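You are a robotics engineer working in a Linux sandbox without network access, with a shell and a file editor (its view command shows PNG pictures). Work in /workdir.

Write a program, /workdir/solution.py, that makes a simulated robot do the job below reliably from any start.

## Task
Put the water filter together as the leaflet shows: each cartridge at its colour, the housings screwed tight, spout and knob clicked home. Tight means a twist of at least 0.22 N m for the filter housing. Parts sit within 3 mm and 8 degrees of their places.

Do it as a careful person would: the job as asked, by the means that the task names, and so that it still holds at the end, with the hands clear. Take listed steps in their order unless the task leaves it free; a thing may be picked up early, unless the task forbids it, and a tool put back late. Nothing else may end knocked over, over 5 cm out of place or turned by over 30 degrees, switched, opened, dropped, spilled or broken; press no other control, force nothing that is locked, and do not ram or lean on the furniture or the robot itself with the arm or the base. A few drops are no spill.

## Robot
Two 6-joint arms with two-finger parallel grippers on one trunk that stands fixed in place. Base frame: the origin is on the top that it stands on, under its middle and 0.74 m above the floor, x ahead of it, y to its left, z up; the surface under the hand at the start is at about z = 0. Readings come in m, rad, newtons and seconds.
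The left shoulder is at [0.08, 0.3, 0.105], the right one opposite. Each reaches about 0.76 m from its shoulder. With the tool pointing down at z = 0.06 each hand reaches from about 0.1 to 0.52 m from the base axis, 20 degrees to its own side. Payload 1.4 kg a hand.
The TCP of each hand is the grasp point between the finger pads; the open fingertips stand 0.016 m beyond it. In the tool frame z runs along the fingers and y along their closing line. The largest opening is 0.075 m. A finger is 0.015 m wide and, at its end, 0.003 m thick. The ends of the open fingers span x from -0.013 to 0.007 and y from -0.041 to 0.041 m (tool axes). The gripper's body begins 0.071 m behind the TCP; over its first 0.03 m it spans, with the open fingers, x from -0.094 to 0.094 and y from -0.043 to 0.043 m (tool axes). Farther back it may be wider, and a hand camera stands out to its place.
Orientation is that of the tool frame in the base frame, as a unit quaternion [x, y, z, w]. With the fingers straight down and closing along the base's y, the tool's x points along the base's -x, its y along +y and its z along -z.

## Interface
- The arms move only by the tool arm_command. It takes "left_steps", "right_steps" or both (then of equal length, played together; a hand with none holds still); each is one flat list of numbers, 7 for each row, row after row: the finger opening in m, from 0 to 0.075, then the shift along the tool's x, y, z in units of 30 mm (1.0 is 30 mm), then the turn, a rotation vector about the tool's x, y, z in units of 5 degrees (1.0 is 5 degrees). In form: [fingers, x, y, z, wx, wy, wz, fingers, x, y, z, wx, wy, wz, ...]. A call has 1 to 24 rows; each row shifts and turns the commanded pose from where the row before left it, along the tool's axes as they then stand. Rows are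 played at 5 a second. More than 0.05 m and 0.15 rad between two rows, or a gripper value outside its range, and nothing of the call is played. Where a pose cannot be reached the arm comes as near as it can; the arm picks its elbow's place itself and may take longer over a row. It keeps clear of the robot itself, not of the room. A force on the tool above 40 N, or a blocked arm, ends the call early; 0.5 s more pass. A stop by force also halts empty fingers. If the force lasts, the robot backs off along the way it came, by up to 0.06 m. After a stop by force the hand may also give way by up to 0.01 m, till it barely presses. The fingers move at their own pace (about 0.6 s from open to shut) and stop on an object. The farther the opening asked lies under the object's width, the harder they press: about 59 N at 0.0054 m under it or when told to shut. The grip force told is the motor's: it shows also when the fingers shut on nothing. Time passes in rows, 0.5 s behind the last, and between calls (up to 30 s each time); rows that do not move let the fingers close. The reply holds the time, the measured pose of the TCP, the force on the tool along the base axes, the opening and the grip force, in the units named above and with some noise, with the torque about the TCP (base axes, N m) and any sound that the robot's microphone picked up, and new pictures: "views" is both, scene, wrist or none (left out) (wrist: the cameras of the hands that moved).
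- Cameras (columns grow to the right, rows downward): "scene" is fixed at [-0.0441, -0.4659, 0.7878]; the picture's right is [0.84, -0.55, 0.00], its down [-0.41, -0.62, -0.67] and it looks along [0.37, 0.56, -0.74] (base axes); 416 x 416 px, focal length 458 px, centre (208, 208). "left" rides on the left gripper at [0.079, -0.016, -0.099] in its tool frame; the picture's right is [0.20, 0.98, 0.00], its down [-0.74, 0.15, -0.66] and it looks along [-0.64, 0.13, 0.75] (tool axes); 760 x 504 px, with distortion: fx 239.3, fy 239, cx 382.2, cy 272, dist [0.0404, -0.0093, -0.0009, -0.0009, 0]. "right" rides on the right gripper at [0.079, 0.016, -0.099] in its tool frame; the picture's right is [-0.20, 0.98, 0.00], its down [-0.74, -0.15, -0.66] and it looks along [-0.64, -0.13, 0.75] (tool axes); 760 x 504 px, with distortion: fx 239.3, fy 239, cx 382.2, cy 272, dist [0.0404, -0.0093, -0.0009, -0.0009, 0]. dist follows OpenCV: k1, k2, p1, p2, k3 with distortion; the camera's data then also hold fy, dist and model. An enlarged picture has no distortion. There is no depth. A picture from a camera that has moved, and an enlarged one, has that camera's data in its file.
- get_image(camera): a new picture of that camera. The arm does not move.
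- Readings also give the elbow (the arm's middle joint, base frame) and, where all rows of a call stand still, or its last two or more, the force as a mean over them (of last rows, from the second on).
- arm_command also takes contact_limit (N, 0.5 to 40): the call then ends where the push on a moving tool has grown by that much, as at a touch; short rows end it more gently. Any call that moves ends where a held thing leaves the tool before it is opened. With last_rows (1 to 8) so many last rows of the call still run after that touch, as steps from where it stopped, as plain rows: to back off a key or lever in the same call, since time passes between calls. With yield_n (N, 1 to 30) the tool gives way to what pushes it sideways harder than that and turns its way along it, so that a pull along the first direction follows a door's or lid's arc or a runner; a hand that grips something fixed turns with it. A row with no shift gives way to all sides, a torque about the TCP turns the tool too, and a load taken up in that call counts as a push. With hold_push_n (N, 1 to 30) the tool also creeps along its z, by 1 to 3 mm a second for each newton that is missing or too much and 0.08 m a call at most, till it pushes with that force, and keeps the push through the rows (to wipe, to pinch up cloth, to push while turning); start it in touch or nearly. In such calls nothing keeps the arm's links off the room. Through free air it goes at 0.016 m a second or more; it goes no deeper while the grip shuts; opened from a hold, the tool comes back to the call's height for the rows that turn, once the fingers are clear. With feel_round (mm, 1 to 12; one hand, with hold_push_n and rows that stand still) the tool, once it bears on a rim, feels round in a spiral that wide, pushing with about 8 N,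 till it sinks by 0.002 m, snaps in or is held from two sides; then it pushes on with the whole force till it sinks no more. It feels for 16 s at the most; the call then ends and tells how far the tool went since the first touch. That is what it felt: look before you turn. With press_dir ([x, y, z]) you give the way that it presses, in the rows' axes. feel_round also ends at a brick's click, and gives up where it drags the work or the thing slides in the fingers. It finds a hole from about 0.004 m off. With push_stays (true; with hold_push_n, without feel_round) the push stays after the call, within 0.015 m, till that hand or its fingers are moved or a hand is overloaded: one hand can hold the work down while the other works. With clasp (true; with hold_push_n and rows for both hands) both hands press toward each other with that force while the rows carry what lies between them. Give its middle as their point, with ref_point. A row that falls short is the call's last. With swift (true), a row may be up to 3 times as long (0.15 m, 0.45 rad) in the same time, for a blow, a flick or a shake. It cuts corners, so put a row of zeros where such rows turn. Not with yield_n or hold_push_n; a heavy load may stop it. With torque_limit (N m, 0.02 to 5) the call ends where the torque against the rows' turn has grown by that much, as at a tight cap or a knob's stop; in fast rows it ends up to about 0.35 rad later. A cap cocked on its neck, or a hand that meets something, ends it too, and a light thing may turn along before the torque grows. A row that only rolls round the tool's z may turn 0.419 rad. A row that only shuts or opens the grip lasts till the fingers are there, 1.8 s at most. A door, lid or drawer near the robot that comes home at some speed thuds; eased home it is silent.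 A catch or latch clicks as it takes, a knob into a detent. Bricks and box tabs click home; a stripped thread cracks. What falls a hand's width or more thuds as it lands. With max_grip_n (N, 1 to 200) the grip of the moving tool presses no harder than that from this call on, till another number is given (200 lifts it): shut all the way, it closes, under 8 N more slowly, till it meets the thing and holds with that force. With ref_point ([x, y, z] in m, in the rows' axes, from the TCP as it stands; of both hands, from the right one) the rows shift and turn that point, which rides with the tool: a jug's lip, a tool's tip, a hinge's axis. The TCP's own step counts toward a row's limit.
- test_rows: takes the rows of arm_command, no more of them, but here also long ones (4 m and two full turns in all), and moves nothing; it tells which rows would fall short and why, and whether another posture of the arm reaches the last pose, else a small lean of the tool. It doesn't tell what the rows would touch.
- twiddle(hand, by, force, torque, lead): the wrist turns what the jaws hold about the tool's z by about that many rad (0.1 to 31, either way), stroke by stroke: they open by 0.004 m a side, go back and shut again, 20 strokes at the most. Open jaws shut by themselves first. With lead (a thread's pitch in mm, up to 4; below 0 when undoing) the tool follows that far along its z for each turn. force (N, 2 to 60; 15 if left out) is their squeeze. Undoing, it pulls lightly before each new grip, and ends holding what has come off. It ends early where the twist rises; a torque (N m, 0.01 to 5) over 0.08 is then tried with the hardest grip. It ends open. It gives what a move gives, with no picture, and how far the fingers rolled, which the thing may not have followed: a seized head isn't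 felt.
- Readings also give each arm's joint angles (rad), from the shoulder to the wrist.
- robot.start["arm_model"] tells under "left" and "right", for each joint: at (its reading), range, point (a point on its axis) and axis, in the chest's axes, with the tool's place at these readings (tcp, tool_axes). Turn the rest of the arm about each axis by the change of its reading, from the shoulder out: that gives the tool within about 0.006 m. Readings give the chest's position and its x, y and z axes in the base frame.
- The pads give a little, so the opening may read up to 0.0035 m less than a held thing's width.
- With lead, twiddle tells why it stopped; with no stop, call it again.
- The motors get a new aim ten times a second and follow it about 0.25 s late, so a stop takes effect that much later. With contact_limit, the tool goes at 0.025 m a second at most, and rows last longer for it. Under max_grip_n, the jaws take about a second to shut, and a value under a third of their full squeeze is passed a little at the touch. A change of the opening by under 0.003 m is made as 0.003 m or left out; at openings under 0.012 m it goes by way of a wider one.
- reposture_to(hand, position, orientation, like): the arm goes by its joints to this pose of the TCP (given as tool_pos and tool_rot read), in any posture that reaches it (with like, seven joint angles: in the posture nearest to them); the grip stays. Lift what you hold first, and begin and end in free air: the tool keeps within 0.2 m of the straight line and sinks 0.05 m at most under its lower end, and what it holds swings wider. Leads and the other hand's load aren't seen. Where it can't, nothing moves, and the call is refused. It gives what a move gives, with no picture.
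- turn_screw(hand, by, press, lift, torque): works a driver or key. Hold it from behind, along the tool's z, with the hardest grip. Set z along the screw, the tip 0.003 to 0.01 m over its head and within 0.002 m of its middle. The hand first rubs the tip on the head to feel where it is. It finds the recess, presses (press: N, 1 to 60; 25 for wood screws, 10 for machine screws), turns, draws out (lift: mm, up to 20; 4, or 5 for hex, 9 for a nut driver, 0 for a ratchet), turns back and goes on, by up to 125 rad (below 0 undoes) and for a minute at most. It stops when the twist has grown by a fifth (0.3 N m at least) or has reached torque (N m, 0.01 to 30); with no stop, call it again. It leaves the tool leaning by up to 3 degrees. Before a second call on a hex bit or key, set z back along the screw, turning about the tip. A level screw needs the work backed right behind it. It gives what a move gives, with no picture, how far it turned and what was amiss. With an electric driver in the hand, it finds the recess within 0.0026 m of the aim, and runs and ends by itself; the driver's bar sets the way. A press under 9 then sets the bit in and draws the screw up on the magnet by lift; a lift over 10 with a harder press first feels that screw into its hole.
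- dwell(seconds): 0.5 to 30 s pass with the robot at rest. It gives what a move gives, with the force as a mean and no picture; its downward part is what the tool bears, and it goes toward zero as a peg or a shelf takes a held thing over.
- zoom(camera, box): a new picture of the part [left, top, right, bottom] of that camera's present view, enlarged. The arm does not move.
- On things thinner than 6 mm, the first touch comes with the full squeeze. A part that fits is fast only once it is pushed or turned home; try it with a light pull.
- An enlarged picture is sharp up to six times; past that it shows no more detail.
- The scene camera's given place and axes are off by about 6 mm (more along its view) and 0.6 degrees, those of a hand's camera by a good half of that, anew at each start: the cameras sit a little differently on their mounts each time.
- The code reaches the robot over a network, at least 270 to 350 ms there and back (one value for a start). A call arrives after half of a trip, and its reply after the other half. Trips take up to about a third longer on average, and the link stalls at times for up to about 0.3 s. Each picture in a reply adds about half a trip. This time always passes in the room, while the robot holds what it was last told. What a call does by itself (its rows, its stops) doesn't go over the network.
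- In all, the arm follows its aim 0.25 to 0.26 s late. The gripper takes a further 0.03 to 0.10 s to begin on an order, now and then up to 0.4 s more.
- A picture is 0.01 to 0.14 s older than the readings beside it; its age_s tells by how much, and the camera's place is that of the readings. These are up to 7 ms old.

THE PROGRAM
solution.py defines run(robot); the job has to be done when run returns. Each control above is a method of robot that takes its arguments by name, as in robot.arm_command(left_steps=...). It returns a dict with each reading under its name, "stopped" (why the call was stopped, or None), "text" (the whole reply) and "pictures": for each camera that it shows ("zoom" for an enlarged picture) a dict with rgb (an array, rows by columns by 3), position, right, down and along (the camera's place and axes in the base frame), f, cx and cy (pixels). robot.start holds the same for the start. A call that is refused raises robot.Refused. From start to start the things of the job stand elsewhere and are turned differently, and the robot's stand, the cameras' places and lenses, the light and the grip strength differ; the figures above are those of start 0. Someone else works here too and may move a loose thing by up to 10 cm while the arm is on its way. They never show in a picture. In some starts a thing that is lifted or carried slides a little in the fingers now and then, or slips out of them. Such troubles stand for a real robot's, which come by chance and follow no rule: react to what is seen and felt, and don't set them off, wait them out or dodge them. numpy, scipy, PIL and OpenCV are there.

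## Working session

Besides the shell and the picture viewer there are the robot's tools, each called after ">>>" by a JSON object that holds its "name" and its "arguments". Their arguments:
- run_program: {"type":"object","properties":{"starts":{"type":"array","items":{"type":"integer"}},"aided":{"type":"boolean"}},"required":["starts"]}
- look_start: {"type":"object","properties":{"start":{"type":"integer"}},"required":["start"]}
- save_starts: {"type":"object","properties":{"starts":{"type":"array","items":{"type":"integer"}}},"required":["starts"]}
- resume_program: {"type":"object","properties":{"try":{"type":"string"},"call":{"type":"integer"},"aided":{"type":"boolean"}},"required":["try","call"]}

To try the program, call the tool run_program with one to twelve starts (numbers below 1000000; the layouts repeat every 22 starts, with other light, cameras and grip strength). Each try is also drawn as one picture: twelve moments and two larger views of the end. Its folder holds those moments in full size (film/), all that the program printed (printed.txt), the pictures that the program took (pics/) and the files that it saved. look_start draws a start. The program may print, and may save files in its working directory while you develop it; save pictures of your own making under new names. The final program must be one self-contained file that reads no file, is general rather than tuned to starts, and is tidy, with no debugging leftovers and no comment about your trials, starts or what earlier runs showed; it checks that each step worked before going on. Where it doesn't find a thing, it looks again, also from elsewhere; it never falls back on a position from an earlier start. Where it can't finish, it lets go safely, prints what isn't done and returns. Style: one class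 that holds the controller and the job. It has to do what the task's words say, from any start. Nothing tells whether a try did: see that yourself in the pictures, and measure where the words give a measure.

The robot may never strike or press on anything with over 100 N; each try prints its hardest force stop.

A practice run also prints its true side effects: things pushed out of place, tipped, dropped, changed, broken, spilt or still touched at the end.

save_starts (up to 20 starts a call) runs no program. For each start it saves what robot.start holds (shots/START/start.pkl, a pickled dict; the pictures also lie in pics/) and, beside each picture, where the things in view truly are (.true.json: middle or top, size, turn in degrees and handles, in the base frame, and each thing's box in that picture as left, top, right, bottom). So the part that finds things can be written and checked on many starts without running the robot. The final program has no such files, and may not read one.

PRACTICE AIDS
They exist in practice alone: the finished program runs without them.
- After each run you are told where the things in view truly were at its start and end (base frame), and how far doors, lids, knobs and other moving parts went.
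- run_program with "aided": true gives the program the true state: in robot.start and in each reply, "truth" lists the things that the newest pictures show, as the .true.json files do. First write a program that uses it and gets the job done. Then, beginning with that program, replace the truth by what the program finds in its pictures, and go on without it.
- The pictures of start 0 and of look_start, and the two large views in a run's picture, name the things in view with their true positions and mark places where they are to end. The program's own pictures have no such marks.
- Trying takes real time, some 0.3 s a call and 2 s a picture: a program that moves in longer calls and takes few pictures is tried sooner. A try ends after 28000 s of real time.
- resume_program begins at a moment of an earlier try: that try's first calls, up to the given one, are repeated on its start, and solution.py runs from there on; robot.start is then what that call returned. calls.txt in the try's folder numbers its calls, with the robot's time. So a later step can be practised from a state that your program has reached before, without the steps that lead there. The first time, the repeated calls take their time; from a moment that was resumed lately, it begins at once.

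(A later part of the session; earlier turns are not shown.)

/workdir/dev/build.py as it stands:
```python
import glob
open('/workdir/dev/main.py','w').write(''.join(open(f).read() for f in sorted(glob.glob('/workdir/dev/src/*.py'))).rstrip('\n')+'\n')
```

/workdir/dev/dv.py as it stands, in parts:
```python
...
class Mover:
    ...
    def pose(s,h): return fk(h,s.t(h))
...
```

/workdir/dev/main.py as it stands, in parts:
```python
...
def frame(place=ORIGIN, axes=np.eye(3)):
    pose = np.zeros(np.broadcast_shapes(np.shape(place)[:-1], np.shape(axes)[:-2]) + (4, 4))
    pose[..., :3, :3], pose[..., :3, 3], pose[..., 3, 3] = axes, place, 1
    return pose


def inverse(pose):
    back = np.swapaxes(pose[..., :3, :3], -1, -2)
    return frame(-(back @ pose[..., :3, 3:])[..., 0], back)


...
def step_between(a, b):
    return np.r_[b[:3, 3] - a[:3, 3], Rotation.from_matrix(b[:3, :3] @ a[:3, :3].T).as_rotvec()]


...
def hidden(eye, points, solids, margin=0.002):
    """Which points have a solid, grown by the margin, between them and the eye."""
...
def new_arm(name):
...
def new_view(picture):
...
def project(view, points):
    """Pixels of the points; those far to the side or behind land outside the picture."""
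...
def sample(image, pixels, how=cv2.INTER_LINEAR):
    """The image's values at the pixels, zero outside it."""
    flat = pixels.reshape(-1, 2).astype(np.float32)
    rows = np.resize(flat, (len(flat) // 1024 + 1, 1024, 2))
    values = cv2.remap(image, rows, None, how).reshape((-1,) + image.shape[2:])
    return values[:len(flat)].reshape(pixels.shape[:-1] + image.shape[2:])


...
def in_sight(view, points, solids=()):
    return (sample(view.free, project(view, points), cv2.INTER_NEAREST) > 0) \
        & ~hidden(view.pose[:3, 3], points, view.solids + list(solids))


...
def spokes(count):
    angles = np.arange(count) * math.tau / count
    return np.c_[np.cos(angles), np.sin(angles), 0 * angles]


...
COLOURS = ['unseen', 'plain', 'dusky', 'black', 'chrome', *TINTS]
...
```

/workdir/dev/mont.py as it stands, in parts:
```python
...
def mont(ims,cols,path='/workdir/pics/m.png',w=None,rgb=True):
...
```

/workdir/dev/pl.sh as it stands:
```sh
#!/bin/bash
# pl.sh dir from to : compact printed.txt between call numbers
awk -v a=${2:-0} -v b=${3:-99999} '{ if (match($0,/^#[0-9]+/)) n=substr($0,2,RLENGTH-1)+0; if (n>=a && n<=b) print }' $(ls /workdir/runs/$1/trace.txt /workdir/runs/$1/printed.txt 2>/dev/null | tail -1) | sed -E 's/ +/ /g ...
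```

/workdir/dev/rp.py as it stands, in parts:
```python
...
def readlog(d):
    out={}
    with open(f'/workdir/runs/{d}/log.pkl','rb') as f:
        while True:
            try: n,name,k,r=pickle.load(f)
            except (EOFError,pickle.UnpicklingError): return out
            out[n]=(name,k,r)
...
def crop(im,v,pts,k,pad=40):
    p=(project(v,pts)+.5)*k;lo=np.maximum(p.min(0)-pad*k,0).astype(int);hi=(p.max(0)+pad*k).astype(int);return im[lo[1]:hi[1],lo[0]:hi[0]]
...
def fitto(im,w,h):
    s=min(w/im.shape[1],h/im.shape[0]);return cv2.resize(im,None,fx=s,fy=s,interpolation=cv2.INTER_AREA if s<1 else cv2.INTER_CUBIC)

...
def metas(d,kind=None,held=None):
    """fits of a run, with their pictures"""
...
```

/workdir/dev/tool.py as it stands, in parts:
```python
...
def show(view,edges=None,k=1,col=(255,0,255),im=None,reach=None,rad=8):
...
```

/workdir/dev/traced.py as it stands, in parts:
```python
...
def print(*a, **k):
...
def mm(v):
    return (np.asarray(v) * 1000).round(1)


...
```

```bash
cd /workdir/dev; cat > w4.py <<'EOF'
from rp import *
for d in ['043_start10','043_start19','044_start24','044_start39']:
    log=readlog(d);last=None;out={'left':[],'right':[]}
    for n in sorted(log):
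        name,k,r=log[n]
        if 'time' in r and 'left_tool_pos' in r: last=r
        for hn,p in r.get('pictures',{}).items():
            if hn=='scene': continue
            a=new_arm(hn);v=new_view({**p,'rgb':np.zeros((8,8,3))})
            told=frame(last[hn+'_tool_pos'],Rotation.from_quat(last[hn+'_tool_rot']).as_matrix())
            out[hn].append(step_between(a.told_mount,inverse(told)@v.pose))
    for hn,o in out.items():
        o=np.array(o);print(d,hn,len(o),'first',mm(o[0]),'median',mm(np.median(o,0)),'mad',mm(1.48*np.median(abs(o-np.median(o,0)),0)))
print({k:v for k,v in p.items() if k!='rgb'},[k for k in r])
print(log[0][2]['left_tool_rot'],log[5][2].get('left_tool_rot'),log[0][2]['text'][:1500])
EOF
python w4.py | sed -E 's/ +/ /g'
```

```text
043_start10 left 85 first [ 0.1 -0.4 -0.2 0.9 -0.6 -0.2] median [ 0. -0.4 0.2 -0.1 -0.5 -0.6] mad [0.5 0.3 0.2 0.9 1. 0.9]
043_start10 right 35 first [ 0.6 -0.2 -0.2 -1. -0.3 -2.8] median [ 0.4 0.6 -0.2 0.2 0.1 -1. ] mad [0.4 0.5 0.4 1.1 1. 0.7]
043_start19 left 85 first [-0.2 -0.6 0.1 0.8 -2.8 1.6] median [-0.1 -0.3 0.4 -0.3 -1.4 1.3] mad [0.4 0.3 0.2 1.4 1.3 0.9]
043_start19 right 27 first [ 1.1 -0.3 -0. 0.2 -0.7 -0.1] median [ 0.2 0.9 -0.2 1.8 0.2 -0.6] mad [0.6 0.4 0.3 1.7 1.6 0.9]
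044_start24 left 87 first [ 0.7 0. 0.4 -1.2 -0.7 0. ] median [ 0.4 -0.4 0.1 0.3 0. -0.9] mad [0.4 0.4 0.2 1.4 1. 0.7]
044_start24 right 42 first [ 0. 1.1 -0.2 2. 1.8 -1.6] median [-0.3 0.4 0.4 -0.6 0.4 -1. ] mad [0.4 0.5 0.3 1.5 0.7 0.8]
044_start39 left 36 first [-3.3 1. 3.9 0.2 -1.8 -1.1] median [-3.7 1.2 2.8 0.4 -5.9 -1.4] mad [0.7 0.1 1.3 0.6 8.2 0.3]
044_start39 right 8 first [-0.9 -0.4 -0.1 1.5 0.4 -2.1] median [ 0.3 -0.5 -0.6 -0.1 -0.5 -1.7] mad [0.9 0.5 0.5 0.8 1.1 0.5]
{'position': array([0.2004, 0.2468, 0.1934]), 'right': array([0.0466, 0.9988, 0.0154]), 'down': array([ 0.7212, -0.0443, 0.6912]), 'along': array([ 0.6911, -0.0211, -0.7225]), 'f': 239.3, 'cx': 382.2, 'cy': 272.0, 'fy': 239.0, 'dist': array([ 0.0404, -0.0093, -0.0009, -0.0009, 0. ]), 'model': 'radial', 'age_s': 0.055} ['stopped', 'text', 'time', 'left_tool_pos', 'left_tool_rot', 'left_force', 'left_ft_torque', 'left_opening', 'left_finger_force', 'left_joint angles', 'left_elbow', 'right_tool_pos', 'right_tool_rot', 'right_force', 'right_ft_torque', 'right_opening', 'right_finger_force', 'right_joint angles', 'right_elbow', "left joints allow a turn about the tool's z of", 'chest position', 'chest axes', 'truth', 'pictures']
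[0.0, 1.0, -0.004, -0.004] [-0.306, 0.828, 0.167, 0.44] time: 0.0
left_tool_pos: [0.3966, 0.2954, 0.1213]
left_tool_rot: [0.0, 1.0, -0.004, -0.004]
left_force: [0.1, 0.2, 0.7]
left_ft_torque: [0.01, -0.04, 0.04]
left_opening: 0.0749
left_finger_force: 0.1
left_joint angles: [0.009, 0.433, 0.0, 1.314, 1.401, 1.562, 0.009]
left_elbow: [0.1913, 0.299, 0.345]
right_tool_pos: [0.3951, -0.2957, 0.1246]
right_tool_rot: [0.0, 1.0, 0.004, -0.011]
right_force: [0.7, 0.2, -0.1]
right_ft_torque: [-0.02, 0.01, 0.03]
right_opening: 0.0749
right_finger_force: 0.0
right_joint angles: [0.009, 0.443, 0.0, 1.288, 1.433, 1.564, 0.009]
right_elbow: [0.193, -0.299, 0.3439]
chest position: [-0.0001, 0.0001, 0.105]
chest axes: [[1.0, 0.0, 0.0], [0.0, 1.0, 0.0], [0.0, 0.0, 1.0]]
```

```bash
cd /workdir/dev; grep -n "told_mount" src/*.py | cut -c1-190; ./pl.sh 044_start23 119 260 | grep -v " look [lr]" | cut -c1-160 | head -120
```

```text
src/20_arm.py:73:    return Record(name=name, side=side, told_foot=foot, told_mount=mount, foot=foot, mount=mount,
src/30_vision.py:174:    view = Record(**{**vars(views[0]), 'image': np.mean([v.image for v in views], 0), 'pose': arm.told_mount,
src/30_vision.py:182:    edges, axes = np.vstack(rows), arm.told_mount[:3, :3]
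src/30_vision.py:191:    return fit_pose(inverse(move) @ arm.told_mount, arm.told_mount, spread @ spread.T, evidence,
src/70_looking.py:31:        view.q = joint_angles(inverse(arm.told_foot) @ view.pose @ inverse(arm.told_mount))[0]
 inspect H0 [51, 43, 37] 1.00 of 38 [132.6 196.7 49.4] ax [1. 2. 1000.] moved [-0.5 -0.9 0.1] ERR [-0.4 1.7 0.4] tilt 0.1/0
#119 311s TEST DROP (0.267150348769684, 0.0173)
#121 325s LOST black seal [0.1 -44.7 119.9] ax [1. 8. 1000.]
Setback: the seal slipped out of the fingers.
#121 325s === recover
#122 327s === step 2 black seal try 3
#123 327s TRUTH housing seal [146. 153. 17.] 10 -91.0
 black seal n2 12 0.52 0.07/0.29 [-36.9 465.4 2.1] ax [-23. -61. 998.] moved [-0.4 2.8 2.1] ERR [-35.9 345.3 -43.9] tilt 3.7/0
 black seal n2 0 0.00 0.00/0.00 UNSOUND [0. 120. 45.5] ax [0. 0. 1000.] moved [0. 0. 0.] ERR [1. -0. -0.5] tilt 0.0/0
 black seal n3 65 0.90 0.50/0.83 [146.3 152.4 13. ] ax [-8. -163. 987.] moved [-3.2 1.6 3. ] ERR [0.3 -0.9 -2. ] tilt 9.4/10
 black seal n3 33 1.00 0.00/0.00 [-0.9 119.9 45.3] ax [-5. 1. 1000.] moved [-0.9 -0.1 -0.2] ERR [0.1 -0.1 -0.7] tilt 0.3/0
 black seal n4 106 0.78 1.10/1.80 [144.4 153.9 13.3] ax [-5. -150. 989.] moved [-5.1 3.1 3.3] ERR [-1.6 0.6 -1.7] tilt 8.6/10
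 black seal n4 66 1.00 0.00/0.00 [-0.8 38. 44.8] ax [5. 4. 1000.] moved [-0.8 -0. -0.7] ERR [0.2 -0. -1.2] tilt 0.4/0
#129 346s take black seal [144.4 153.6 10. ] ax [-0. -0. 1000.] left tilt 0 at [7.4 23.9 14.5]
 black seal n1 29 0.48 0.40/0.94 [145.5 154.1 12.1] ax [-7. -12. 1000.] moved [1.1 0.4 2.1] ERR [-0.5 1. -2.9] tilt 0.8/10
#134 363s shut 8.6 20.0
Setback: the fingers missed the seal.
#134 363s === recover
#136 367s === step 2 black seal try 5
#137 367s take black seal [145.5 154. 10. ] ax [0. 0. 1000.] left tilt 0 at [-21.2 13.4 14.5]
 black seal n1 30 0.50 0.52/0.82 [147.2 155.4 10.7] ax [2. 2. 1000.] moved [1.8 1.4 0.7] ERR [0.2 -0.6 -4.3] tilt 0.2/10
Setback: the fingers met something on their way to the seal.
#141 378s === recover
#142 381s === step 2 black seal try 7
#143 381s take black seal [147.2 155.4 10. ] ax [-0. 0. 1000.] left tilt 0 at [-25. -1. 14.5]
 black seal n1 30 0.50 0.70/0.75 [151.8 152.3 3.6] ax [2. -18. 1000.] moved [4.5 -3.2 -6.4] ERR [4.8 -3.8 -11.4] tilt 1.0/10
#146 392s === step 2 black seal try 8
#147 392s take black seal [151.8 152.3 3.6] ax [2. -18. 1000.] left tilt 0 at [21.2 -13.4 14.5]
 black seal n1 15 0.24 0.63/0.90 UNSOUND [151.7 151.2 3.7] ax [5. -16. 1000.] moved [-0. -1.1 0.1] ERR [4.7 -4.9 -11.3] tilt 1.0/10
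#149 397s LOST black seal [151.8 152.3 3.6] ax [2. -18. 1000.]
Setback: the seal is not where it was.
#149 397s === recover
#149 397s === step 2 black seal try 10
 black seal n2 78 0.81 0.68/1.12 [145.6 156.7 11.2] ax [25. -160. 987.] moved [-0.9 -0.1 1.2] ERR [-1.4 0.4 -3.8] tilt 9.3/10
 black seal n2 63 0.98 -0.05/0.05 UNSOUND [-0.7 38.5 44.9] ax [14. 1. 1000.] moved [-0.7 0.5 -0.6] ERR [0.3 0.5 -1.1] tilt 0.8/0
 black seal n3 106 0.66 1.32/1.89 [146.3 156.9 12.7] ax [66. -201. 978.] moved [-0.1 -0. 2.6] ERR [-0.6 0.5 -2.4] tilt 12.2/10
 black seal n3 95 0.97 -0.10/0.08 UNSOUND [-1.1 38. 44.8] ax [19. 9. 1000.] moved [-1. 0. -0.7] ERR [-0. 0. -1.2] tilt 1.2/0
#154 408s take black seal [146.4 156.5 10. ] ax [-0. 0. 1000.] left tilt 0 at [-22.2 11.6 14.5]
 black seal n1 30 0.51 0.15/0.75 UNSOUND [146.5 157.8 10.4] ax [-2. -4. 1000.] moved [0. 1.3 0.4] ERR [-0.5 1.7 -4.6] tilt 0.3/10
#156 415s LOST black seal [146.4 156.5 10. ] ax [-0. 0. 1000.]
Setback: the seal is not where it was.
#156 415s === recover
#156 415s === step 2 black seal try 12
 black seal n2 55 0.86 0.59/0.82 [146.3 156.3 11.9] ax [-5. -157. 988.] moved [-0.2 2.5 1.9] ERR [-0.7 -0. -3.1] tilt 9.0/10
 black seal n2 62 0.98 -0.03/0.03 UNSOUND [-0.9 120.9 45.2] ax [13. -11. 1000.] moved [-0.8 0.8 -0.3] ERR [0.2 0.8 -0.8] tilt 1.0/0
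 black seal n3 112 0.88 1.25/1.68 [146.3 156.7 14.2] ax [2. -170. 985.] moved [-0.2 2.9 4.1] ERR [-0.7 0.4 -0.9] tilt 9.8/10
 black seal n3 75 0.99 -0.04/0.04 UNSOUND [-1. 120.4 45.2] ax [16. 18. 1000.] moved [-1. 0.4 -0.3] ERR [0. 0.4 -0.8] tilt 1.4/0
#161 427s take black seal [146.3 156.4 10. ] ax [0. 0. 1000.] left tilt 0 at [-25. 1. 14.5]
 black seal n1 27 0.44 0.40/0.79 [147. 154.5 12. ] ax [-0. 6. 1000.] moved [0.7 -1.9 2. ] ERR [0. -1.5 -3. ] tilt 0.3/10
#169 447s shut 5.9 17.3
 inspect H3 [-24, -29, -24, -24] 0.50 of 34 [147.1 175.6 45.9] ax [-2. 77. 997.] moved [-0.5 21.1 3.7] ERR [4.1 19.8 -10.1] tilt 4.4/33
 inspect H0 [-3, -8, -12, -22] 0.35 of 34 [0.7 -42.4 119.7] ax [-15. -3. 1000.] moved [-0.4 0.2 0.4] ERR [18.7 7.6 -7.3] tilt 0.9/34
#180 477s lower 19.0 [0.6 -42.3 83.9] ax [-0. -5. 1000.]
 inspect H0 [-3, -8, -11] 0.42 of 33 [0.4 -41.7 84.4] ax [14. 4. 1000.] moved [0.3 0.6 0.5] ERR [19.4 8.3 -7.6] tilt 0.9/33
#187 488s lower 3.0 [1.9 -44.7 69.5] ax [-3. 5. 1000.]
 inspect H0 [1, -11, -9, -18] 0.56 of 32 [1.6 -44.3 70.1] ax [-18. 2. 1000.] moved [-0.5 0.4 0.4] ERR [18.6 7.7 -6.9] tilt 1.0/35
#194 502s lower 0 [1.4 -44.6 69.6] ax [-10. 10. 1000.]
#196 507s === step 2 black seal try 13
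 black seal n1 13 0.46 0.10/0.43 UNSOUND [-0.9 -43.2 52. ] ax [-7. 1. 1000.] moved [-0.9 0.8 6.5] ERR [5.1 5.8 -5. ] tilt 0.4/22
 black seal n1 18 0.69 -0.25/0.50 UNSOUND [-0.8 -44.2 50.3] ax [21. -8. 1000.] moved [-0.8 -0.2 4.8] ERR [5.2 4.8 -6.7] tilt 1.3/22
 black seal n1 10 0.31 -0.31/0.56 UNSOUND [-0.2 -44.3 44.3] ax [-16. -11. 1000.] moved [-0.2 -0.4 -1.2] ERR [5.8 4.6 -12.7] tilt 1.1/22
#207 531s LOST black seal [0. -44. 45.5] ax [0. 0. 1000.]
#207 531s === step 2 black seal try 14
 black seal n2 4 0.22 0.07/0.26 UNSOUND [-298.3 -254.9 -0.1] ax [1. 1. 1000.] moved [2.2 2.6 -0.1] ERR [-292.3 -205.9 -57.1] tilt 0.1/22
 black seal n2 25 1.00 0.00/0.00 [-1.4 119.8 46.1] ax [-9. 15. 1000.] moved [-1.5 -0.1 0.6] ERR [-0.5 -0.1 0.1] tilt 1.0/0
 black seal n3 4 0.16 -0.02/0.35 UNSOUND [-298.3 -254.9 -0.1] ax [1. 1. 1000.] moved [2.2 2.6 -0.1] ERR [-292.3 -205.9 -57.1] tilt 0.1/22
 black seal n3 24 0.96 0.00/0.00 [-1.4 119.8 46.1] ax [-10. 8. 1000.] moved [-1.4 -0.1 0.6] ERR [-0.4 -0.1 0.1] tilt 0.7/0
 black seal n4 3 0.19 0.16/0.17 UNSOUND [-211. 210.6 0.4] ax [-24. 3. 1000.] moved [-0.5 0.1 0.4] ERR [-210. 90.6 -45.6] tilt 1.4/0
 black seal n4 50 1.00 -0.01/0.01 UNSOUND [-0.9 119.9 44.4] ax [-6. 49. 999.] moved [-0.9 -0. -1.1] ERR [0.1 -0. -1.6] tilt 2.8/0
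 black seal n5 3 0.18 0.10/0.12 UNSOUND [-211. 207.6 0.4] ax [-23. 1. 1000.] moved [-0.5 0.1 0.4] ERR [-210. 87.6 -45.6] tilt 1.3/0
 black seal n5 71 1.00 -0.01/0.01 UNSOUND [-0.9 120.1 45.2] ax [-11. 5. 1000.] moved [-0.9 0.1 -0.3] ERR [0.1 0.1 -0.8] tilt 0.7/0
 black seal n6 3 0.19 0.16/0.17 UNSOUND [-211. 210.7 0.4] ax [-24. 3. 1000.] moved [-0.5 0.2 0.4] ERR [-210. 90.7 -45.6] tilt 1.4/0
 black seal n6 71 1.00 -0.01/0.01 UNSOUND [-0.9 120.1 45.2] ax [-12. 5. 1000.] moved [-0.9 0.1 -0.3] ERR [0.1 0.1 -0.8] tilt 0.7/0
 black seal n7 3 0.19 0.16/0.17 UNSOUND [-211. 210.6 0.4] ax [-24. 3. 1000.] moved [-0.5 0.1 0.4] ERR [-210. 90.6 -45.6] tilt 1.4/0
 black seal n7 71 1.00 -0.01/0.01 UNSOUND [-0.9 120.1 45.2] ax [-12. 5. 1000.] moved [-0.9 0.1 -0.3] ERR [0.1 0.1 -0.8] tilt 0.7/0
 black seal n8 3 0.19 0.16/0.17 UNSOUND [-211. 210.7 0.4] ax [-24. 4. 1000.] moved [-0.5 0.2 0.4] ERR [-210. 90.7 -45.6] tilt 1.4/0
 black seal n8 71 1.00 -0.01/0.01 UNSOUND [-0.9 120.1 45.2] ax [-12. 5. 1000.] moved [-0.9 0.1 -0.3] ERR [0.1 0.1 -0.8] tilt 0.7/0
 black seal n9 10 0.23 0.01/0.60 UNSOUND [-298.4 -254.6 -0. ] ax [3. 4. 1000.] moved [2.1 2.9 -0. ] ERR [-292.4 -205.6 -57. ] tilt 0.3/22
 black seal n9 103 1.00 -0.20/0.20 UNSOUND [-0.9 120.1 45.3] ax [-10. 8. 1000.] moved [-0.9 0.1 -0.2] ERR [0.1 0.1 -0.7] tilt 0.7/0
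 black seal n10 10 0.23 0.01/0.60 UNSOUND [-298.4 -254.6 -0. ] ax [3. 4. 1000.] moved [2.1 2.9 -0. ] ERR [-292.4 -205.6 -57. ] tilt 0.3/22
 black seal n10 103 1.00 -0.20/0.20 UNSOUND [-0.9 120.1 45.3] ax [-10. 8. 1000.] moved [-0.9 0.1 -0.2] ERR [0.1 0.1 -0.7] tilt 0.7/0
 black seal n11 10 0.23 0.01/0.60 UNSOUND [-298.4 -254.6 -0. ] ax [3. 4. 1000.] moved [2.1 2.9 -0. ] ERR [-292.4 -205.6 -57. ] tilt 0.3/22
 black seal n11 123 0.91 -0.46/0.34 UNSOUND [-1.1 37.9 45.8] ax [-14. 32. 999.] moved [-1.1 0. 0.3] ERR [-0.1 0. -0.2] tilt 2.0/0
 black seal n12 14 0.48 0.32/0.32 [-212.9 -288.2 -0.2] ax [22. 8. 1000.] moved [0.6 -0.7 -0.2] ERR [-206.9 -239.2 -57.2] tilt 1.4/22
 black seal n12 156 0.93 -0.46/0.27 UNSOUND [-1.2 37.8 45.4] ax [-6. 9. 1000.] moved [-1.2 -0.2 -0.1] ERR [-0.2 -0.2 -0.6] tilt 0.6/0
 black seal n13 14 0.48 0.32/0.32 [-212.9 -288.2 -0.2] ax [22. 8. 1000.] moved [0.6 -0.7 -0.2] ERR [-206.9 -239.2 -57.2] tilt 1.4/22
 black seal n13 155 0.93 -0.46/0.27 UNSOUND [-1.2 37.8 45.4] ax [-5. 9. 1000.] moved [-1.2 -0.2 -0.1] ERR [-0.2 -0.2 -0.6] tilt 0.6/0
 black seal n14 14 0.48 0.32/0.32 [-212.9 -288.2 -0.2] ax [22. 8. 1000.] moved [0.6 -0.7 -0.2] ERR [-206.9 -239.2 -57.2] tilt 1.4/22
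 black seal n14 153 0.92 -0.46/0.27 UNSOUND [-1.2 37.8 45.4] ax [-4. 8. 1000.] moved [-1.2 -0.2 -0.1] ERR [-0.2 -0.2 -0.6] tilt 0.5/0
 black seal n15 14 0.48 0.32/0.32 [-212.9 -288.2 -0.2] ax [22. 8. 1000.] moved [0.6 -0.7 -0.2] ERR [-206.9 -239.2 -57.2] tilt 1.4/22
 black seal n15 155 0.93 -0.46/0.27 UNSOUND [-1.2 37.8 45.4] ax [-5. 9. 1000.] moved [-1.2 -0.2 -0.1] ERR [-0.2 -0.2 -0.6] tilt 0.6/0
 black seal n16 14 0.48 0.32/0.32 [-212.9 -288.2 -0.2] ax [22. 8. 1000.] moved [0.6 -0.7 -0.2] ERR [-206.9 -239.2 -57.2] tilt 1.4/22
 black seal n16 156 0.93 -0.46/0.27 UNSOUND [-1.2 37.8 45.4] ax [-5. 9. 1000.] moved [-1.2 -0.2 -0.1] ERR [-0.2 -0.2 -0.6] tilt 0.6/0
 black seal n17 14 0.48 0.32/0.32 [-212.9 -288.2 -0.2] ax [22. 8. 1000.] moved [0.6 -0.7 -0.2] ERR [-206.9 -239.2 -57.2] tilt 1.4/22
 black seal n17 155 0.93 -0.46/0.27 UNSOUND [-1.2 37.8 45.4] ax [-4. 8. 1000.] moved [-1.2 -0.2 -0.1] ERR [-0.2 -0.2 -0.6] tilt 0.5/0
 black seal n18 14 0.48 0.32/0.32 [-212.9 -288.2 -0.2] ax [22. 8. 1000.] moved [0.6 -0.7 -0.2] ERR [-206.9 -239.2 -57.2] tilt 1.4/22
 black seal n18 155 0.93 -0.46/0.27 UNSOUND [-1.2 37.8 45.4] ax [-5. 9. 1000.] moved [-1.2 -0.2 -0.1] ERR [-0.2 -0.2 -0.6] tilt 0.6/0
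 black seal n19 14 0.48 0.32/0.32 [-212.9 -288.2 -0.2] ax [22. 8. 1000.] moved [0.6 -0.7 -0.2] ERR [-206.9 -239.2 -57.2] tilt 1.4/22
 black seal n19 166 0.89 -0.45/0.27 UNSOUND [-0.9 37.7 45.2] ax [6. -4. 1000.] moved [-0.9 -0.3 -0.3] ERR [0.1 -0.3 -0.8] tilt 0.4/0
 black seal n20 14 0.48 0.32/0.32 [-212.9 -288.2 -0.2] ax [22. 8. 1000.] moved [0.6 -0.7 -0.2] ERR [-206.9 -239.2 -57.2] tilt 1.4/22
 black seal n20 166 0.89 -0.45/0.27 UNSOUND [-0.9 37.7 45.2] ax [6. -4. 1000.] moved [-0.9 -0.3 -0.3] ERR [0.1 -0.3 -0.8] tilt 0.4/0
```

```bash
cd /workdir/dev; ./pl.sh 044_start23 208 330 | grep -v " look [lr]" | grep -v "seal n[0-9][0-9]" | cut -c1-160 | tail -n +18 | head -40; ./pl.sh 044_start26 665 760 | grep -v " look [lr]" | cut -c1-160 | awk 'NR<25 || NR%8==0' | head -40
```

```text
#268 796s === recover
#268 796s === step 2 black seal try 16
 black seal n2 21 0.33 0.21/0.30 UNSOUND [-211.9 -265.2 0.9] ax [20. -41. 999.] moved [1.6 -4.8 0.9] ERR [-205.9 -216.3 -56.1] tilt 2.6/22
 black seal n2 33 1.00 0.00/0.00 [-1. 38. 45.3] ax [-11. 7. 1000.] moved [-1. 0. -0.2] ERR [-0. 0. -0.7] tilt 0.7/0
 black seal n3 19 0.33 0.05/0.17 UNSOUND [-211.5 -262.7 1.7] ax [15. -65. 998.] moved [2. -2.4 1.7] ERR [-205.5 -213.9 -55.3] tilt 3.8/22
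 black seal n3 33 1.00 0.00/0.00 [-1. 38. 45.3] ax [-11. 7. 1000.] moved [-1. 0. -0.2] ERR [-0. 0. -0.7] tilt 0.7/0
 black seal n4 14 0.29 0.32/0.43 UNSOUND [-213.7 198.7 -0.9] ax [26. -24. 999.] moved [-0.1 -2.9 -0.9] ERR [-212.6 78.6 -46.9] tilt 2.0/0
 black seal n4 38 1.00 0.00/0.00 [-1.3 38.2 45.6] ax [-8. 9. 1000.] moved [-1.3 0.2 0.1] ERR [-0.3 0.2 -0.4] tilt 0.7/0
 black seal n5 14 0.29 0.32/0.43 UNSOUND [-213.7 198.7 -0.9] ax [26. -25. 999.] moved [-0.1 -2.9 -0.9] ERR [-212.6 78.6 -46.9] tilt 2.0/0
 black seal n5 44 1.00 0.00/0.00 [-1.2 38.2 45.3] ax [-0. 4. 1000.] moved [-1.2 0.2 -0.2] ERR [-0.2 0.2 -0.7] tilt 0.2/0
 black seal n6 15 0.32 0.27/0.38 UNSOUND [-214. 199.4 -0.7] ax [31. 2. 1000.] moved [-0.5 -2.1 -0.7] ERR [-213. 79.4 -46.7] tilt 1.8/0
 black seal n6 44 1.00 0.00/0.00 [-1.2 38.2 45.3] ax [-0. 4. 1000.] moved [-1.2 0.2 -0.2] ERR [-0.2 0.2 -0.7] tilt 0.2/0
 black seal n7 15 0.32 0.27/0.38 UNSOUND [-214.1 199.4 -0.7] ax [32. 1. 1000.] moved [-0.5 -2.1 -0.7] ERR [-213. 79.4 -46.7] tilt 1.8/0
 black seal n7 44 1.00 0.00/0.00 [-1.2 38.2 45.3] ax [-0. 4. 1000.] moved [-1.2 0.2 -0.2] ERR [-0.2 0.2 -0.7] tilt 0.2/0
 black seal n8 15 0.32 0.27/0.38 UNSOUND [-214. 199.3 -0.7] ax [31. 2. 1000.] moved [-0.5 -2.2 -0.7] ERR [-213. 79.3 -46.7] tilt 1.8/0
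 black seal n8 44 1.00 0.00/0.00 [-1.2 38.2 45.3] ax [-0. 4. 1000.] moved [-1.2 0.2 -0.2] ERR [-0.2 0.2 -0.7] tilt 0.2/0
 black seal n9 13 0.27 0.29/0.40 UNSOUND [-213.6 198.8 -0.7] ax [24. -6. 1000.] moved [-0. -2.7 -0.7] ERR [-212.5 78.8 -46.7] tilt 1.4/0
 black seal n9 44 1.00 0.00/0.00 [-1.2 38.2 45.3] ax [-0. 4. 1000.] moved [-1.2 0.2 -0.2] ERR [-0.2 0.2 -0.7] tilt 0.2/0
 black seal n1 9 0.31 0.32/0.42 UNSOUND [0.4 -44.3 50.1] ax [-16. 9. 1000.] moved [0.4 -0.3 4.6] ERR [5.4 4.7 -5.9] tilt 1.0/23
#665 1627s LOST teal knob [-26.2 -113.8 98.7] ax [-1. 0. 1000.]
Setback: the knob slipped out of the fingers.
#665 1627s === recover
#666 1629s === step 9 teal knob try 3
#667 1629s TRUTH flow knob [81. -84. 21.] 0 -42.0
 teal knob n2 0 0.00 0.00/0.00 UNSOUND [-113.5 -440. 0. ] ax [0. 0. 1000.] moved [0. 0. 0.] ERR [-194.5 -356. -10. ] tilt 0.0/0
 teal knob n2 0 0.00 0.00/0.00 UNSOUND [-124.5 -411.5 12.7] ax [1000. 0. 0.] moved [0. 0. 0.] ERR [-194.5 -327.5 -8.3] tilt 90.0/0
 teal knob n2 0 0.00 -1.07/1.07 UNSOUND [-26. -114. 49.] ax [0. 0. 1000.] moved [0. 0. 0.] ERR [-107. -30. 39.] tilt 0.0/0
 teal knob n3 0 0.00 0.00/0.00 UNSOUND [-180.1 -417.8 0. ] ax [0. 0. 1000.] moved [0. 0. 0.] ERR [-261.1 -333.8 -10. ] tilt 0.0/0
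 teal knob n3 0 0.00 0.00/0.00 UNSOUND [-191.1 -332.1 12.7] ax [1000. 0. 0.] moved [0. 0. 0.] ERR [-261.1 -248.1 -8.3] tilt 90.0/0
 teal knob n3 0 0.00 -2.07/2.07 UNSOUND [-26. -114. 49.] ax [0. 0. 1000.] moved [0. 0. 0.] ERR [-107. -30. 39.] tilt 0.0/0
 teal knob n4 0 0.00 0.00/0.00 UNSOUND [-227.8 680.7 0. ] ax [0. 0. 1000.] moved [0. 0. 0.] ERR [-308.8 764.7 -10. ] tilt 0.0/0
 teal knob n4 0 0.00 0.00/0.00 UNSOUND [-248.3 -722.6 12.7] ax [1000. 0. 0.] moved [0. 0. 0.] ERR [-318.3 -638.6 -8.3] tilt 90.0/0
 teal knob n4 0 0.00 -3.07/3.07 UNSOUND [-26. -114. 49.] ax [0. 0. 1000.] moved [0. 0. 0.] ERR [-107. -30. 39.] tilt 0.0/0
 teal knob n5 0 0.00 0.00/0.00 UNSOUND [-240.5 -525.8 0. ] ax [0. 0. 1000.] moved [0. 0. 0.] ERR [-321.5 -441.8 -10. ] tilt 0.0/0
 teal knob n5 0 0.00 0.00/0.00 UNSOUND [-251.5 -516.2 12.7] ax [1000. 0. 0.] moved [0. 0. 0.] ERR [-321.5 -432.2 -8.3] tilt 90.0/0
 teal knob n5 0 0.00 -4.07/4.07 UNSOUND [-26. -114. 49.] ax [0. 0. 1000.] moved [0. 0. 0.] ERR [-107. -30. 39.] tilt 0.0/0
 teal knob n6 0 0.00 0.00/0.00 UNSOUND [-208.7 -589.3 0. ] ax [0. 0. 1000.] moved [0. 0. 0.] ERR [-289.7 -505.3 -10. ] tilt 0.0/0
 teal knob n6 0 0.00 0.00/0.00 UNSOUND [-219.7 -446.4 12.7] ax [1000. 0. 0.] moved [0. 0. 0.] ERR [-289.7 -362.4 -8.3] tilt 90.0/0
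 teal knob n6 0 0.00 -5.07/5.07 UNSOUND [-26. -114. 49.] ax [0. 0. 1000.] moved [0. 0. 0.] ERR [-107. -30. 39.] tilt 0.0/0
 teal knob n7 0 0.00 0.00/0.00 UNSOUND [-291.3 -757.5 0. ] ax [0. 0. 1000.] moved [0. 0. 0.] ERR [-372.3 -673.5 -10. ] tilt 0.0/0
 teal knob n7 0 0.00 0.00/0.00 UNSOUND [-229.2 242.6 12.7] ax [1000. 0. 0.] moved [0. 0. 0.] ERR [-299.2 326.6 -8.3] tilt 90.0/0
 teal knob n7 0 0.00 -5.07/5.07 UNSOUND [-26. -114. 49.] ax [0. 0. 1000.] moved [0. 0. 0.] ERR [-107. -30. 39.] tilt 0.0/0
 teal knob n8 0 0.00 0.00/0.00 UNSOUND [-180.1 169.6 0. ] ax [0. 0. 1000.] moved [0. 0. 0.] ERR [-261.1 253.6 -10. ] tilt 0.0/0
 teal knob n10 0 0.00 -5.07/5.07 UNSOUND [-26. -114. 49.] ax [0. 0. 1000.] moved [0. 0. 0.] ERR [-107. -30. 39.] tilt 0.0/0
 teal knob n13 0 0.00 0.00/0.00 UNSOUND [-200.7 -697.2 12.7] ax [1000. 0. 0.] moved [0. 0. 0.] ERR [-270.7 -613.2 -8.3] tilt 90.0/0
 teal knob n16 0 0.00 0.00/0.00 UNSOUND [-269. -52.7 0. ] ax [0. 0. 1000.] moved [0. 0. 0.] 
 teal knob n18 0 0.00 -5.07/5.07 UNSOUND [-26. -114. 49.] ax [0. 0. 1000.] moved [0. 0. 0.] ERR [-107. -30. 39.] tilt 0.0/0
 teal knob n21 0 0.00 0.00/0.00 UNSOUND [-200.7 -411.5 12.7] ax [1000. 0. 0.] moved [0. 0. 0.] 
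 teal knob n24 0 0.00 0.00/0.00 UNSOUND [-167.4 156.9 0. ] ax [0. 0. 1000.] moved [0. 0. 0.] 
 teal knob n2 0 0.00 -1.00/1.00 UNSOUND [-26. -114. 49.] ax [0. 0. 1000.] moved [0. 0. 0.] ERR [-107. -30. 39.] tilt 0.0/0
 inspect H0 [25, 17, 11] 0.90 of 20 [-27.4 -116.1 100. ] ax [2. 4. 1000.] moved [-0.2 0.1 0.1] ERR [-0.4 -0. 0. ] tilt 0.3/0
#756 1966s press 16 [-27.8 -112.5 47.1] ax [8. -4. 1000.] [-0.5, 2.1, 18.8] CLICK
```

```bash
cd /workdir/dev; cat > w5.py <<'EOF'
from rp import *
ims=[]
for x in metas('044_start26','knob',False):
    if len(x.views)==16:
        for v in x.views:
            c=np.array([.081,-.084,.021]);im=crop(show(v,None,2),v,c+.09*spokes(8),2,10)
            ims.append(fitto(im,240,240) if im.size else np.zeros((10,10,3),np.uint8))
            print(v.n,mm(v.pose[:3,3]),in_sight(v,c[None]),hidden(v.pose[:3,3],c[None],x.hiding),COLOURS[sample(v.colours,project(v,c[None]),cv2.INTER_NEAREST)[0]])
        break
mont(ims,6)
EOF
python w5.py
```

```text
667 [-283.8 -476.8  918.6] [False] [False] black
669 [-56.6 -24.1 287.4] [ True] [ True] blue
672 [-203.5  -94.9  223.5] [ True] [ True] plain
674 [-165.7   90.6  237.9] [ True] [ True] dusky
676 [-292.8   14.2  293. ] [False] [ True] unseen
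680 [-245.4 -231.2  277.7] [ True] [ True] black
683 [-313.7  227.2  260.5] [False] [ True] unseen
685 [-130.6  345.4  306.9] [False] [ True] unseen
687 [ 96.2 297.1 306.1] [False] [False] unseen
689 [241.1 256.4 281.4] [False] [False] unseen
692 [313.4 420.8 223.2] [False] [False] unseen
694 [206.1 380.3 259.6] [False] [False] unseen
696 [155.2  18.4 325. ] [False] [False] unseen
698 [ 149.1 -214.5  305.4] [False] [False] unseen
702 [  68.2 -697.2  180.4] [False] [False] unseen
705 [ 199.1 -576.6  256. ] [False] [False] unseen
```

View /workdir/pics/m.png

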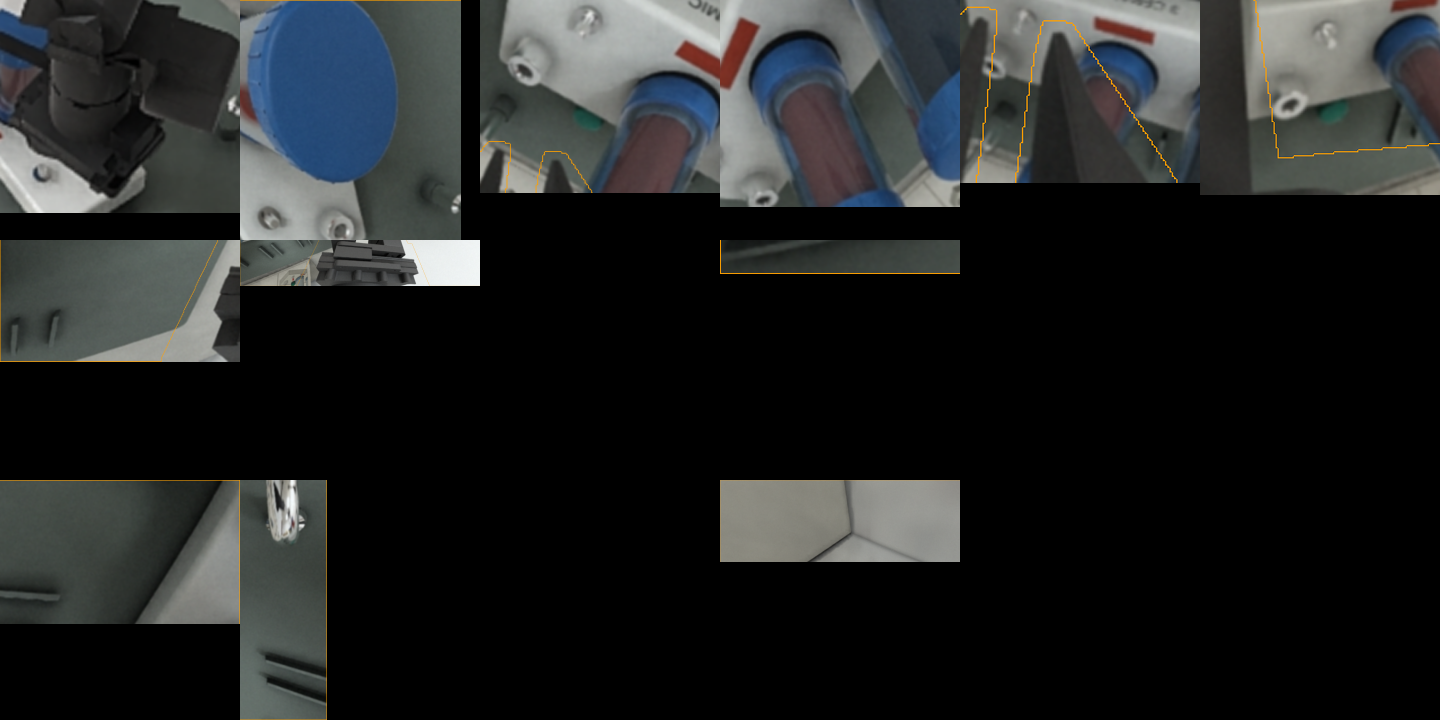

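```bash
cd /workdir/dev; ./pl.sh 044_start23 280 400 | grep -v " look [lr]" | grep -v "seal n[0-9][0-9]" | grep -v "seal n[2-9]" | cut -c1-160 | head -24; echo; ./pl.sh 044_start33 395 440 | grep -v " look [lr]" | cut -c1-160 | head -30; ./pl.sh 044_start28 730 842 | grep -v " look [lr]" | grep -v lower | cut -c1-160 | head -40
```

```text
 black seal n1 9 0.31 0.32/0.42 UNSOUND [0.4 -44.3 50.1] ax [-16. 9. 1000.] moved [0.4 -0.3 4.6] ERR [5.4 4.7 -5.9] tilt 1.0/23
 black seal n1 22 0.81 -0.04/0.42 [-0.4 -44.9 51.1] ax [-10. -38. 999.] moved [-0.5 -1. 5.6] ERR [4.5 4. -4.9] tilt 2.3/23
 black seal n1 17 0.49 -0.06/0.56 UNSOUND [-0.5 -44.1 54. ] ax [36. -14. 999.] moved [-0.5 -0.2 8.4] ERR [4.5 4.8 -2.1] tilt 2.2/23
#333 1036s === step 2 black seal try 17
 black seal n1 13 0.43 0.36/0.46 [-0.1 -44.3 51. ] ax [-24. -32. 999.] moved [-0.1 -0.3 5.5] ERR [3.9 5.7 -5. ] tilt 2.3/23
 black seal n1 7 0.23 -0.15/0.55 UNSOUND [0.2 -43.8 49.2] ax [26. 9. 1000.] moved [0.3 0.2 3.7] ERR [4.3 6.2 -6.8] tilt 1.6/23
 black seal n1 17 0.53 0.00/0.00 [-0.6 -45.1 48.3] ax [8. -1. 1000.] moved [-0.6 -1.1 2.8] ERR [3.4 4.9 -7.7] tilt 0.4/23
#350 1072s === step 2 black seal try 18
 black seal n1 10 0.34 0.24/0.49 UNSOUND [0.7 -44.6 53.5] ax [54. 3. 998.] moved [0.8 -0.6 8. ] ERR [0.8 4.4 -2.5] tilt 3.1/22
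 black seal n1 21 0.70 0.50/0.50 [-0.8 -44.7 41.5] ax [-15. -36. 999.] moved [-0.8 -0.7 -4. ] ERR [-0.8 4.3 -14.5] tilt 2.3/22
 black seal n1 6 0.18 0.42/0.50 UNSOUND [1. -44.6 50.5] ax [-53. -18. 998.] moved [0.9 -0.6 5. ] ERR [0.9 4.4 -5.5] tilt 3.2/22
#364 1102s === step 2 black seal try 19
 black seal n1 16 0.53 0.56/0.56 [0.1 -44.2 45.2] ax [-6. -28. 1000.] moved [0.1 -0.3 -0.4] ERR [1.1 1.7 -9.9] tilt 1.7/20
#372 1117s === step 2 black seal try 20
#373 1117s === step 3 yellow cartridge try 1
#374 1117s take yellow cartridge [-26.4 202.7 10. ] ax [-0. 0. 1000.] left tilt 15 at [0.2 -0. 79.2]
 yellow cartridge n1 79 0.96 0.88/1.00 [-26.4 203. 9.8] ax [-6. 2. 1000.] moved [-0.3 0.3 -0.2] ERR [-0.7 0. -0.2] tilt 0.4/0
#382 1142s shut 35.0 31.5
 inspect H0 [80, 73, 70] 0.98 of 65 [-25.4 203.8 38.7] ax [-2. -5. 1000.] moved [0.2 0.4 -0.5] ERR [-0.5 -0.4 -0.3] tilt 0.3/0
 inspect H0 [78, 70, 66] 0.95 of 65 [0.5 121. 119.7] ax [-1. -0. 1000.] moved [0.1 -0.1 -0.2] ERR [-0.5 0. -1.3] tilt 0.0/0
#387 1156s lower 24.0 [0.1 119.7 86.4] ax [6. 0. 1000.]
 inspect H0 [85, 77, 72] 1.00 of 65 [-0.3 119.6 86.2] ax [9. -0. 1000.] moved [0.1 -0. -0.1] ERR [0.1 -0.4 -0.8] tilt 0.5/0
#389 1159s lower 22.0 [-0.2 120. 83. ] ax [7. -4. 1000.]
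#391 1163s press 2.5 [-1.1 121. 60.7] ax [12. -4. 1000.] [-0.4, -0.4, 3.0] 

 blue housing n1 56 0.68 0.68/1.00 [69.3 -372.8 23.2] ax [-1. -1000. -2.] moved [-0. 4.9 -3.7] ERR [-1.7 3.2 -3.9] tilt 90.1/90
#400 1004s shut 52.5 33.1
 inspect H0 [56, 49, 43] 0.90 of 62 [70. -371.2 51.6] ax [-7. -1000. -9.] moved [-0.7 1.7 -0.9] ERR [-1.4 4.8 -3.9] tilt 90.5/90
 inspect H2 [-24, 34, 56] 0.94 of 64 [4.4 121.7 169.1] ax [-25. -58. 998.] moved [0.5 1.3 -6.7] ERR [-0. 2.5 -1. ] tilt 3.6/3
Setback: there is no place for the housing.
#406 1023s === recover
 inspect H0 [70, 62, 58] 0.94 of 64 [4.4 121.7 169.1] ax [-25. -55. 998.] moved [0. 0.1 -0. ] ERR [-0. 2.6 -1. ] tilt 3.5/3
 inspect H0 [66, 39, 54] 0.88 of 64 [-142.7 -81.2 51.9] ax [-4. 16. 1000.] moved [-0. 0.2 -0. ] ERR [0.1 1.7 -0.1] tilt 1.0/1
#409 1039s set down at [-144. -78. 0.] [0. 0. 1.]
#415 1050s lower 8.0 [-142.8 -77.3 9.4] ax [-2. -2. 1000.]
#417 1053s press 2.5 [-142.3 -79.3 -2.6] ax [0. 8. 1000.] [0.2, -1.0, 5.9] 
#422 1065s TRUTH filter housing [-141. -79. 56.] 0 -34.0
 yellow cartridge n1 78 0.92 1.00/1.00 [-0.3 120.1 60.6] ax [2. 2. 1000.] moved [-0.2 0.2 -0.9] ERR [-0.2 0.2 -1.4] tilt 0.2/0
 black cartridge n1 74 0.90 0.27/0.43 [-0.9 37.9 61.9] ax [-6. -3. 1000.] moved [-1.2 -0.2 0.4] ERR [-0.2 -0.2 -0.1] tilt 0.4/0
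 red cartridge n1 38 0.63 0.00/0.00 [-0.1 -44.1 63.6] ax [4. -5. 1000.] moved [0.1 -0.3 2.1] ERR [0.1 -0.3 1.6] tilt 0.3/180
 red cartridge n1 78 0.93 1.00/1.00 [-0.4 -43.8 61.1] ax [-5. -0. 1000.] moved [-0.6 0.2 -0.4] ERR [-0.6 0.2 -0.9] tilt 0.3/180
#428 1079s === step 6 blue housing try 7
 blue housing n1 74 0.89 0.73/1.00 [-141.3 -78.7 -1.6] ax [-1. -3. 1000.] moved [2.7 -0.9 -1.6] ERR [-0.3 0.1 -1.6] tilt 0.2/0
#431 1085s take blue housing [-141.3 -78.9 -0. ] ax [-0. -0. 1000.] left tilt 45 at [0.6 0.4 102.1]
 blue housing n1 69 0.81 0.80/0.80 [-140.4 -80. -1.6] ax [-3. 3. 1000.] moved [0.7 -1. -1.6] ERR [0.4 -0.9 -1.6] tilt 0.2/0
 blue housing n1 76 0.90 0.62/0.97 [0.6 -43.7 48. ] ax [3. 4. 1000.] moved [0.7 0.6 -1.5] ERR [1.7 0.6 -2. ] tilt 0.3/0
#732 1740s === step 8 blue housing try 6
#733 1740s === step 9 teal knob try 1
#734 1740s take teal knob [133.3 -53.8 10. ] ax [-0. 0. 1000.] right tilt 30 at [-2.7 -1.6 20.4]
 teal knob n1 30 0.71 1.00/1.00 [134. -52.4 9.6] ax [0. -0. 1000.] moved [0.7 1.4 -0.4] ERR [0. 1.6 -0.4] tilt 0.0/0
#745 1770s shut 24.9 40.5
 inspect H0 [33, 25, 19] 0.96 of 26 [133.6 -53.8 37.2] ax [2. 14. 1000.] moved [-0.9 -0.5 0.1] ERR [-0.4 0.4 -0.8] tilt 0.8/1
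 inspect H0 [23, 15, 9] 0.81 of 26 [-25.9 -115. 97.6] ax [9. 16. 1000.] moved [0.1 0.4 -0.5] ERR [-0.8 0.2 -0.4] tilt 1.1/0
 inspect H0 [29, 15, 11] 0.85 of 26 [-26.5 -115.7 64.4] ax [-10. -2. 1000.] moved [-0.4 -0.7 0.8] ERR [-0.6 -0.7 0.4] tilt 0.6/1
#760 1800s press 2.5 [-25.6 -116.1 59.9] ax [-2. 1. 1000.] [-2.3, -3.7, 3.2] 
#768 1812s press 2.5 [-24.3 -113.2 61. ] ax [-5. -7. 1000.] [-3.1, -1.5, 2.3] 
#774 1820s press 2.5 [-25. -112.8 61.2] ax [-11. -8. 1000.] [-1.8, -3.9, 2.6] 
#778 1826s press 2.5 [-24.6 -111.6 61.2] ax [-17. -12. 1000.] [-1.6, -2.4, 3.3] 
#786 1838s press 2.5 [-27.1 -115. 58. ] ax [-7. -3. 1000.] [-1.2, -1.5, 4.7] 
#790 1844s press 2.5 [-27.5 -115.9 58.8] ax [5. 2. 1000.] [-0.3, 0.2, 2.8] 
#793 1848s press 2.5 [-28. -115.2 56.9] ax [-12. 0. 1000.] [-3.0, -2.4, 2.8] 
#799 1856s press 2.5 [-26.5 -115.6 56.9] ax [-7. -6. 1000.] [-1.1, -2.4, 3.9] 
#807 1867s press 2.5 [-26.3 -115.6 57.7] ax [2. -8. 1000.] [-2.2, -2.5, 3.9] 
#815 1878s press 2.5 [-26.2 -115.3 58.2] ax [7. -6. 1000.] [-1.0, -1.1, 6.8] 
#823 1889s press 2.5 [-26.4 -115.2 59.2] ax [4. 3. 1000.] [-3.0, -5.4, 3.4] 
#831 1900s press 2.5 [-26.5 -115.3 59.9] ax [-4. 8. 1000.] [-2.7, -4.5, 4.4] 
#838 1910s press 2.5 [-26.5 -110.8 61.2] ax [-13. -4. 1000.] [-1.4, -3.4, 3.2] 
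Setback: the knob does not go onto its seat.
#838 1910s === recover
 inspect H0 [31, 24, 17] 0.96 of 26 [-27.7 -112.1 73.1] ax [-9. 7. 1000.] moved [0.1 0.1 -0.5] ERR [-1.8 0. 0.1] tilt 0.6/1
#840 1912s TEST DROP (0.6028789252850181, 0.0369)
 #841 heard: thud
#841 1923s LOST teal knob [83.1 -304.8 62.6] ax [3. 0. 1000.]
Setback: the knob slipped out of the fingers.
#841 1923s === recover
#842 1925s === step 9 teal knob try 4
```

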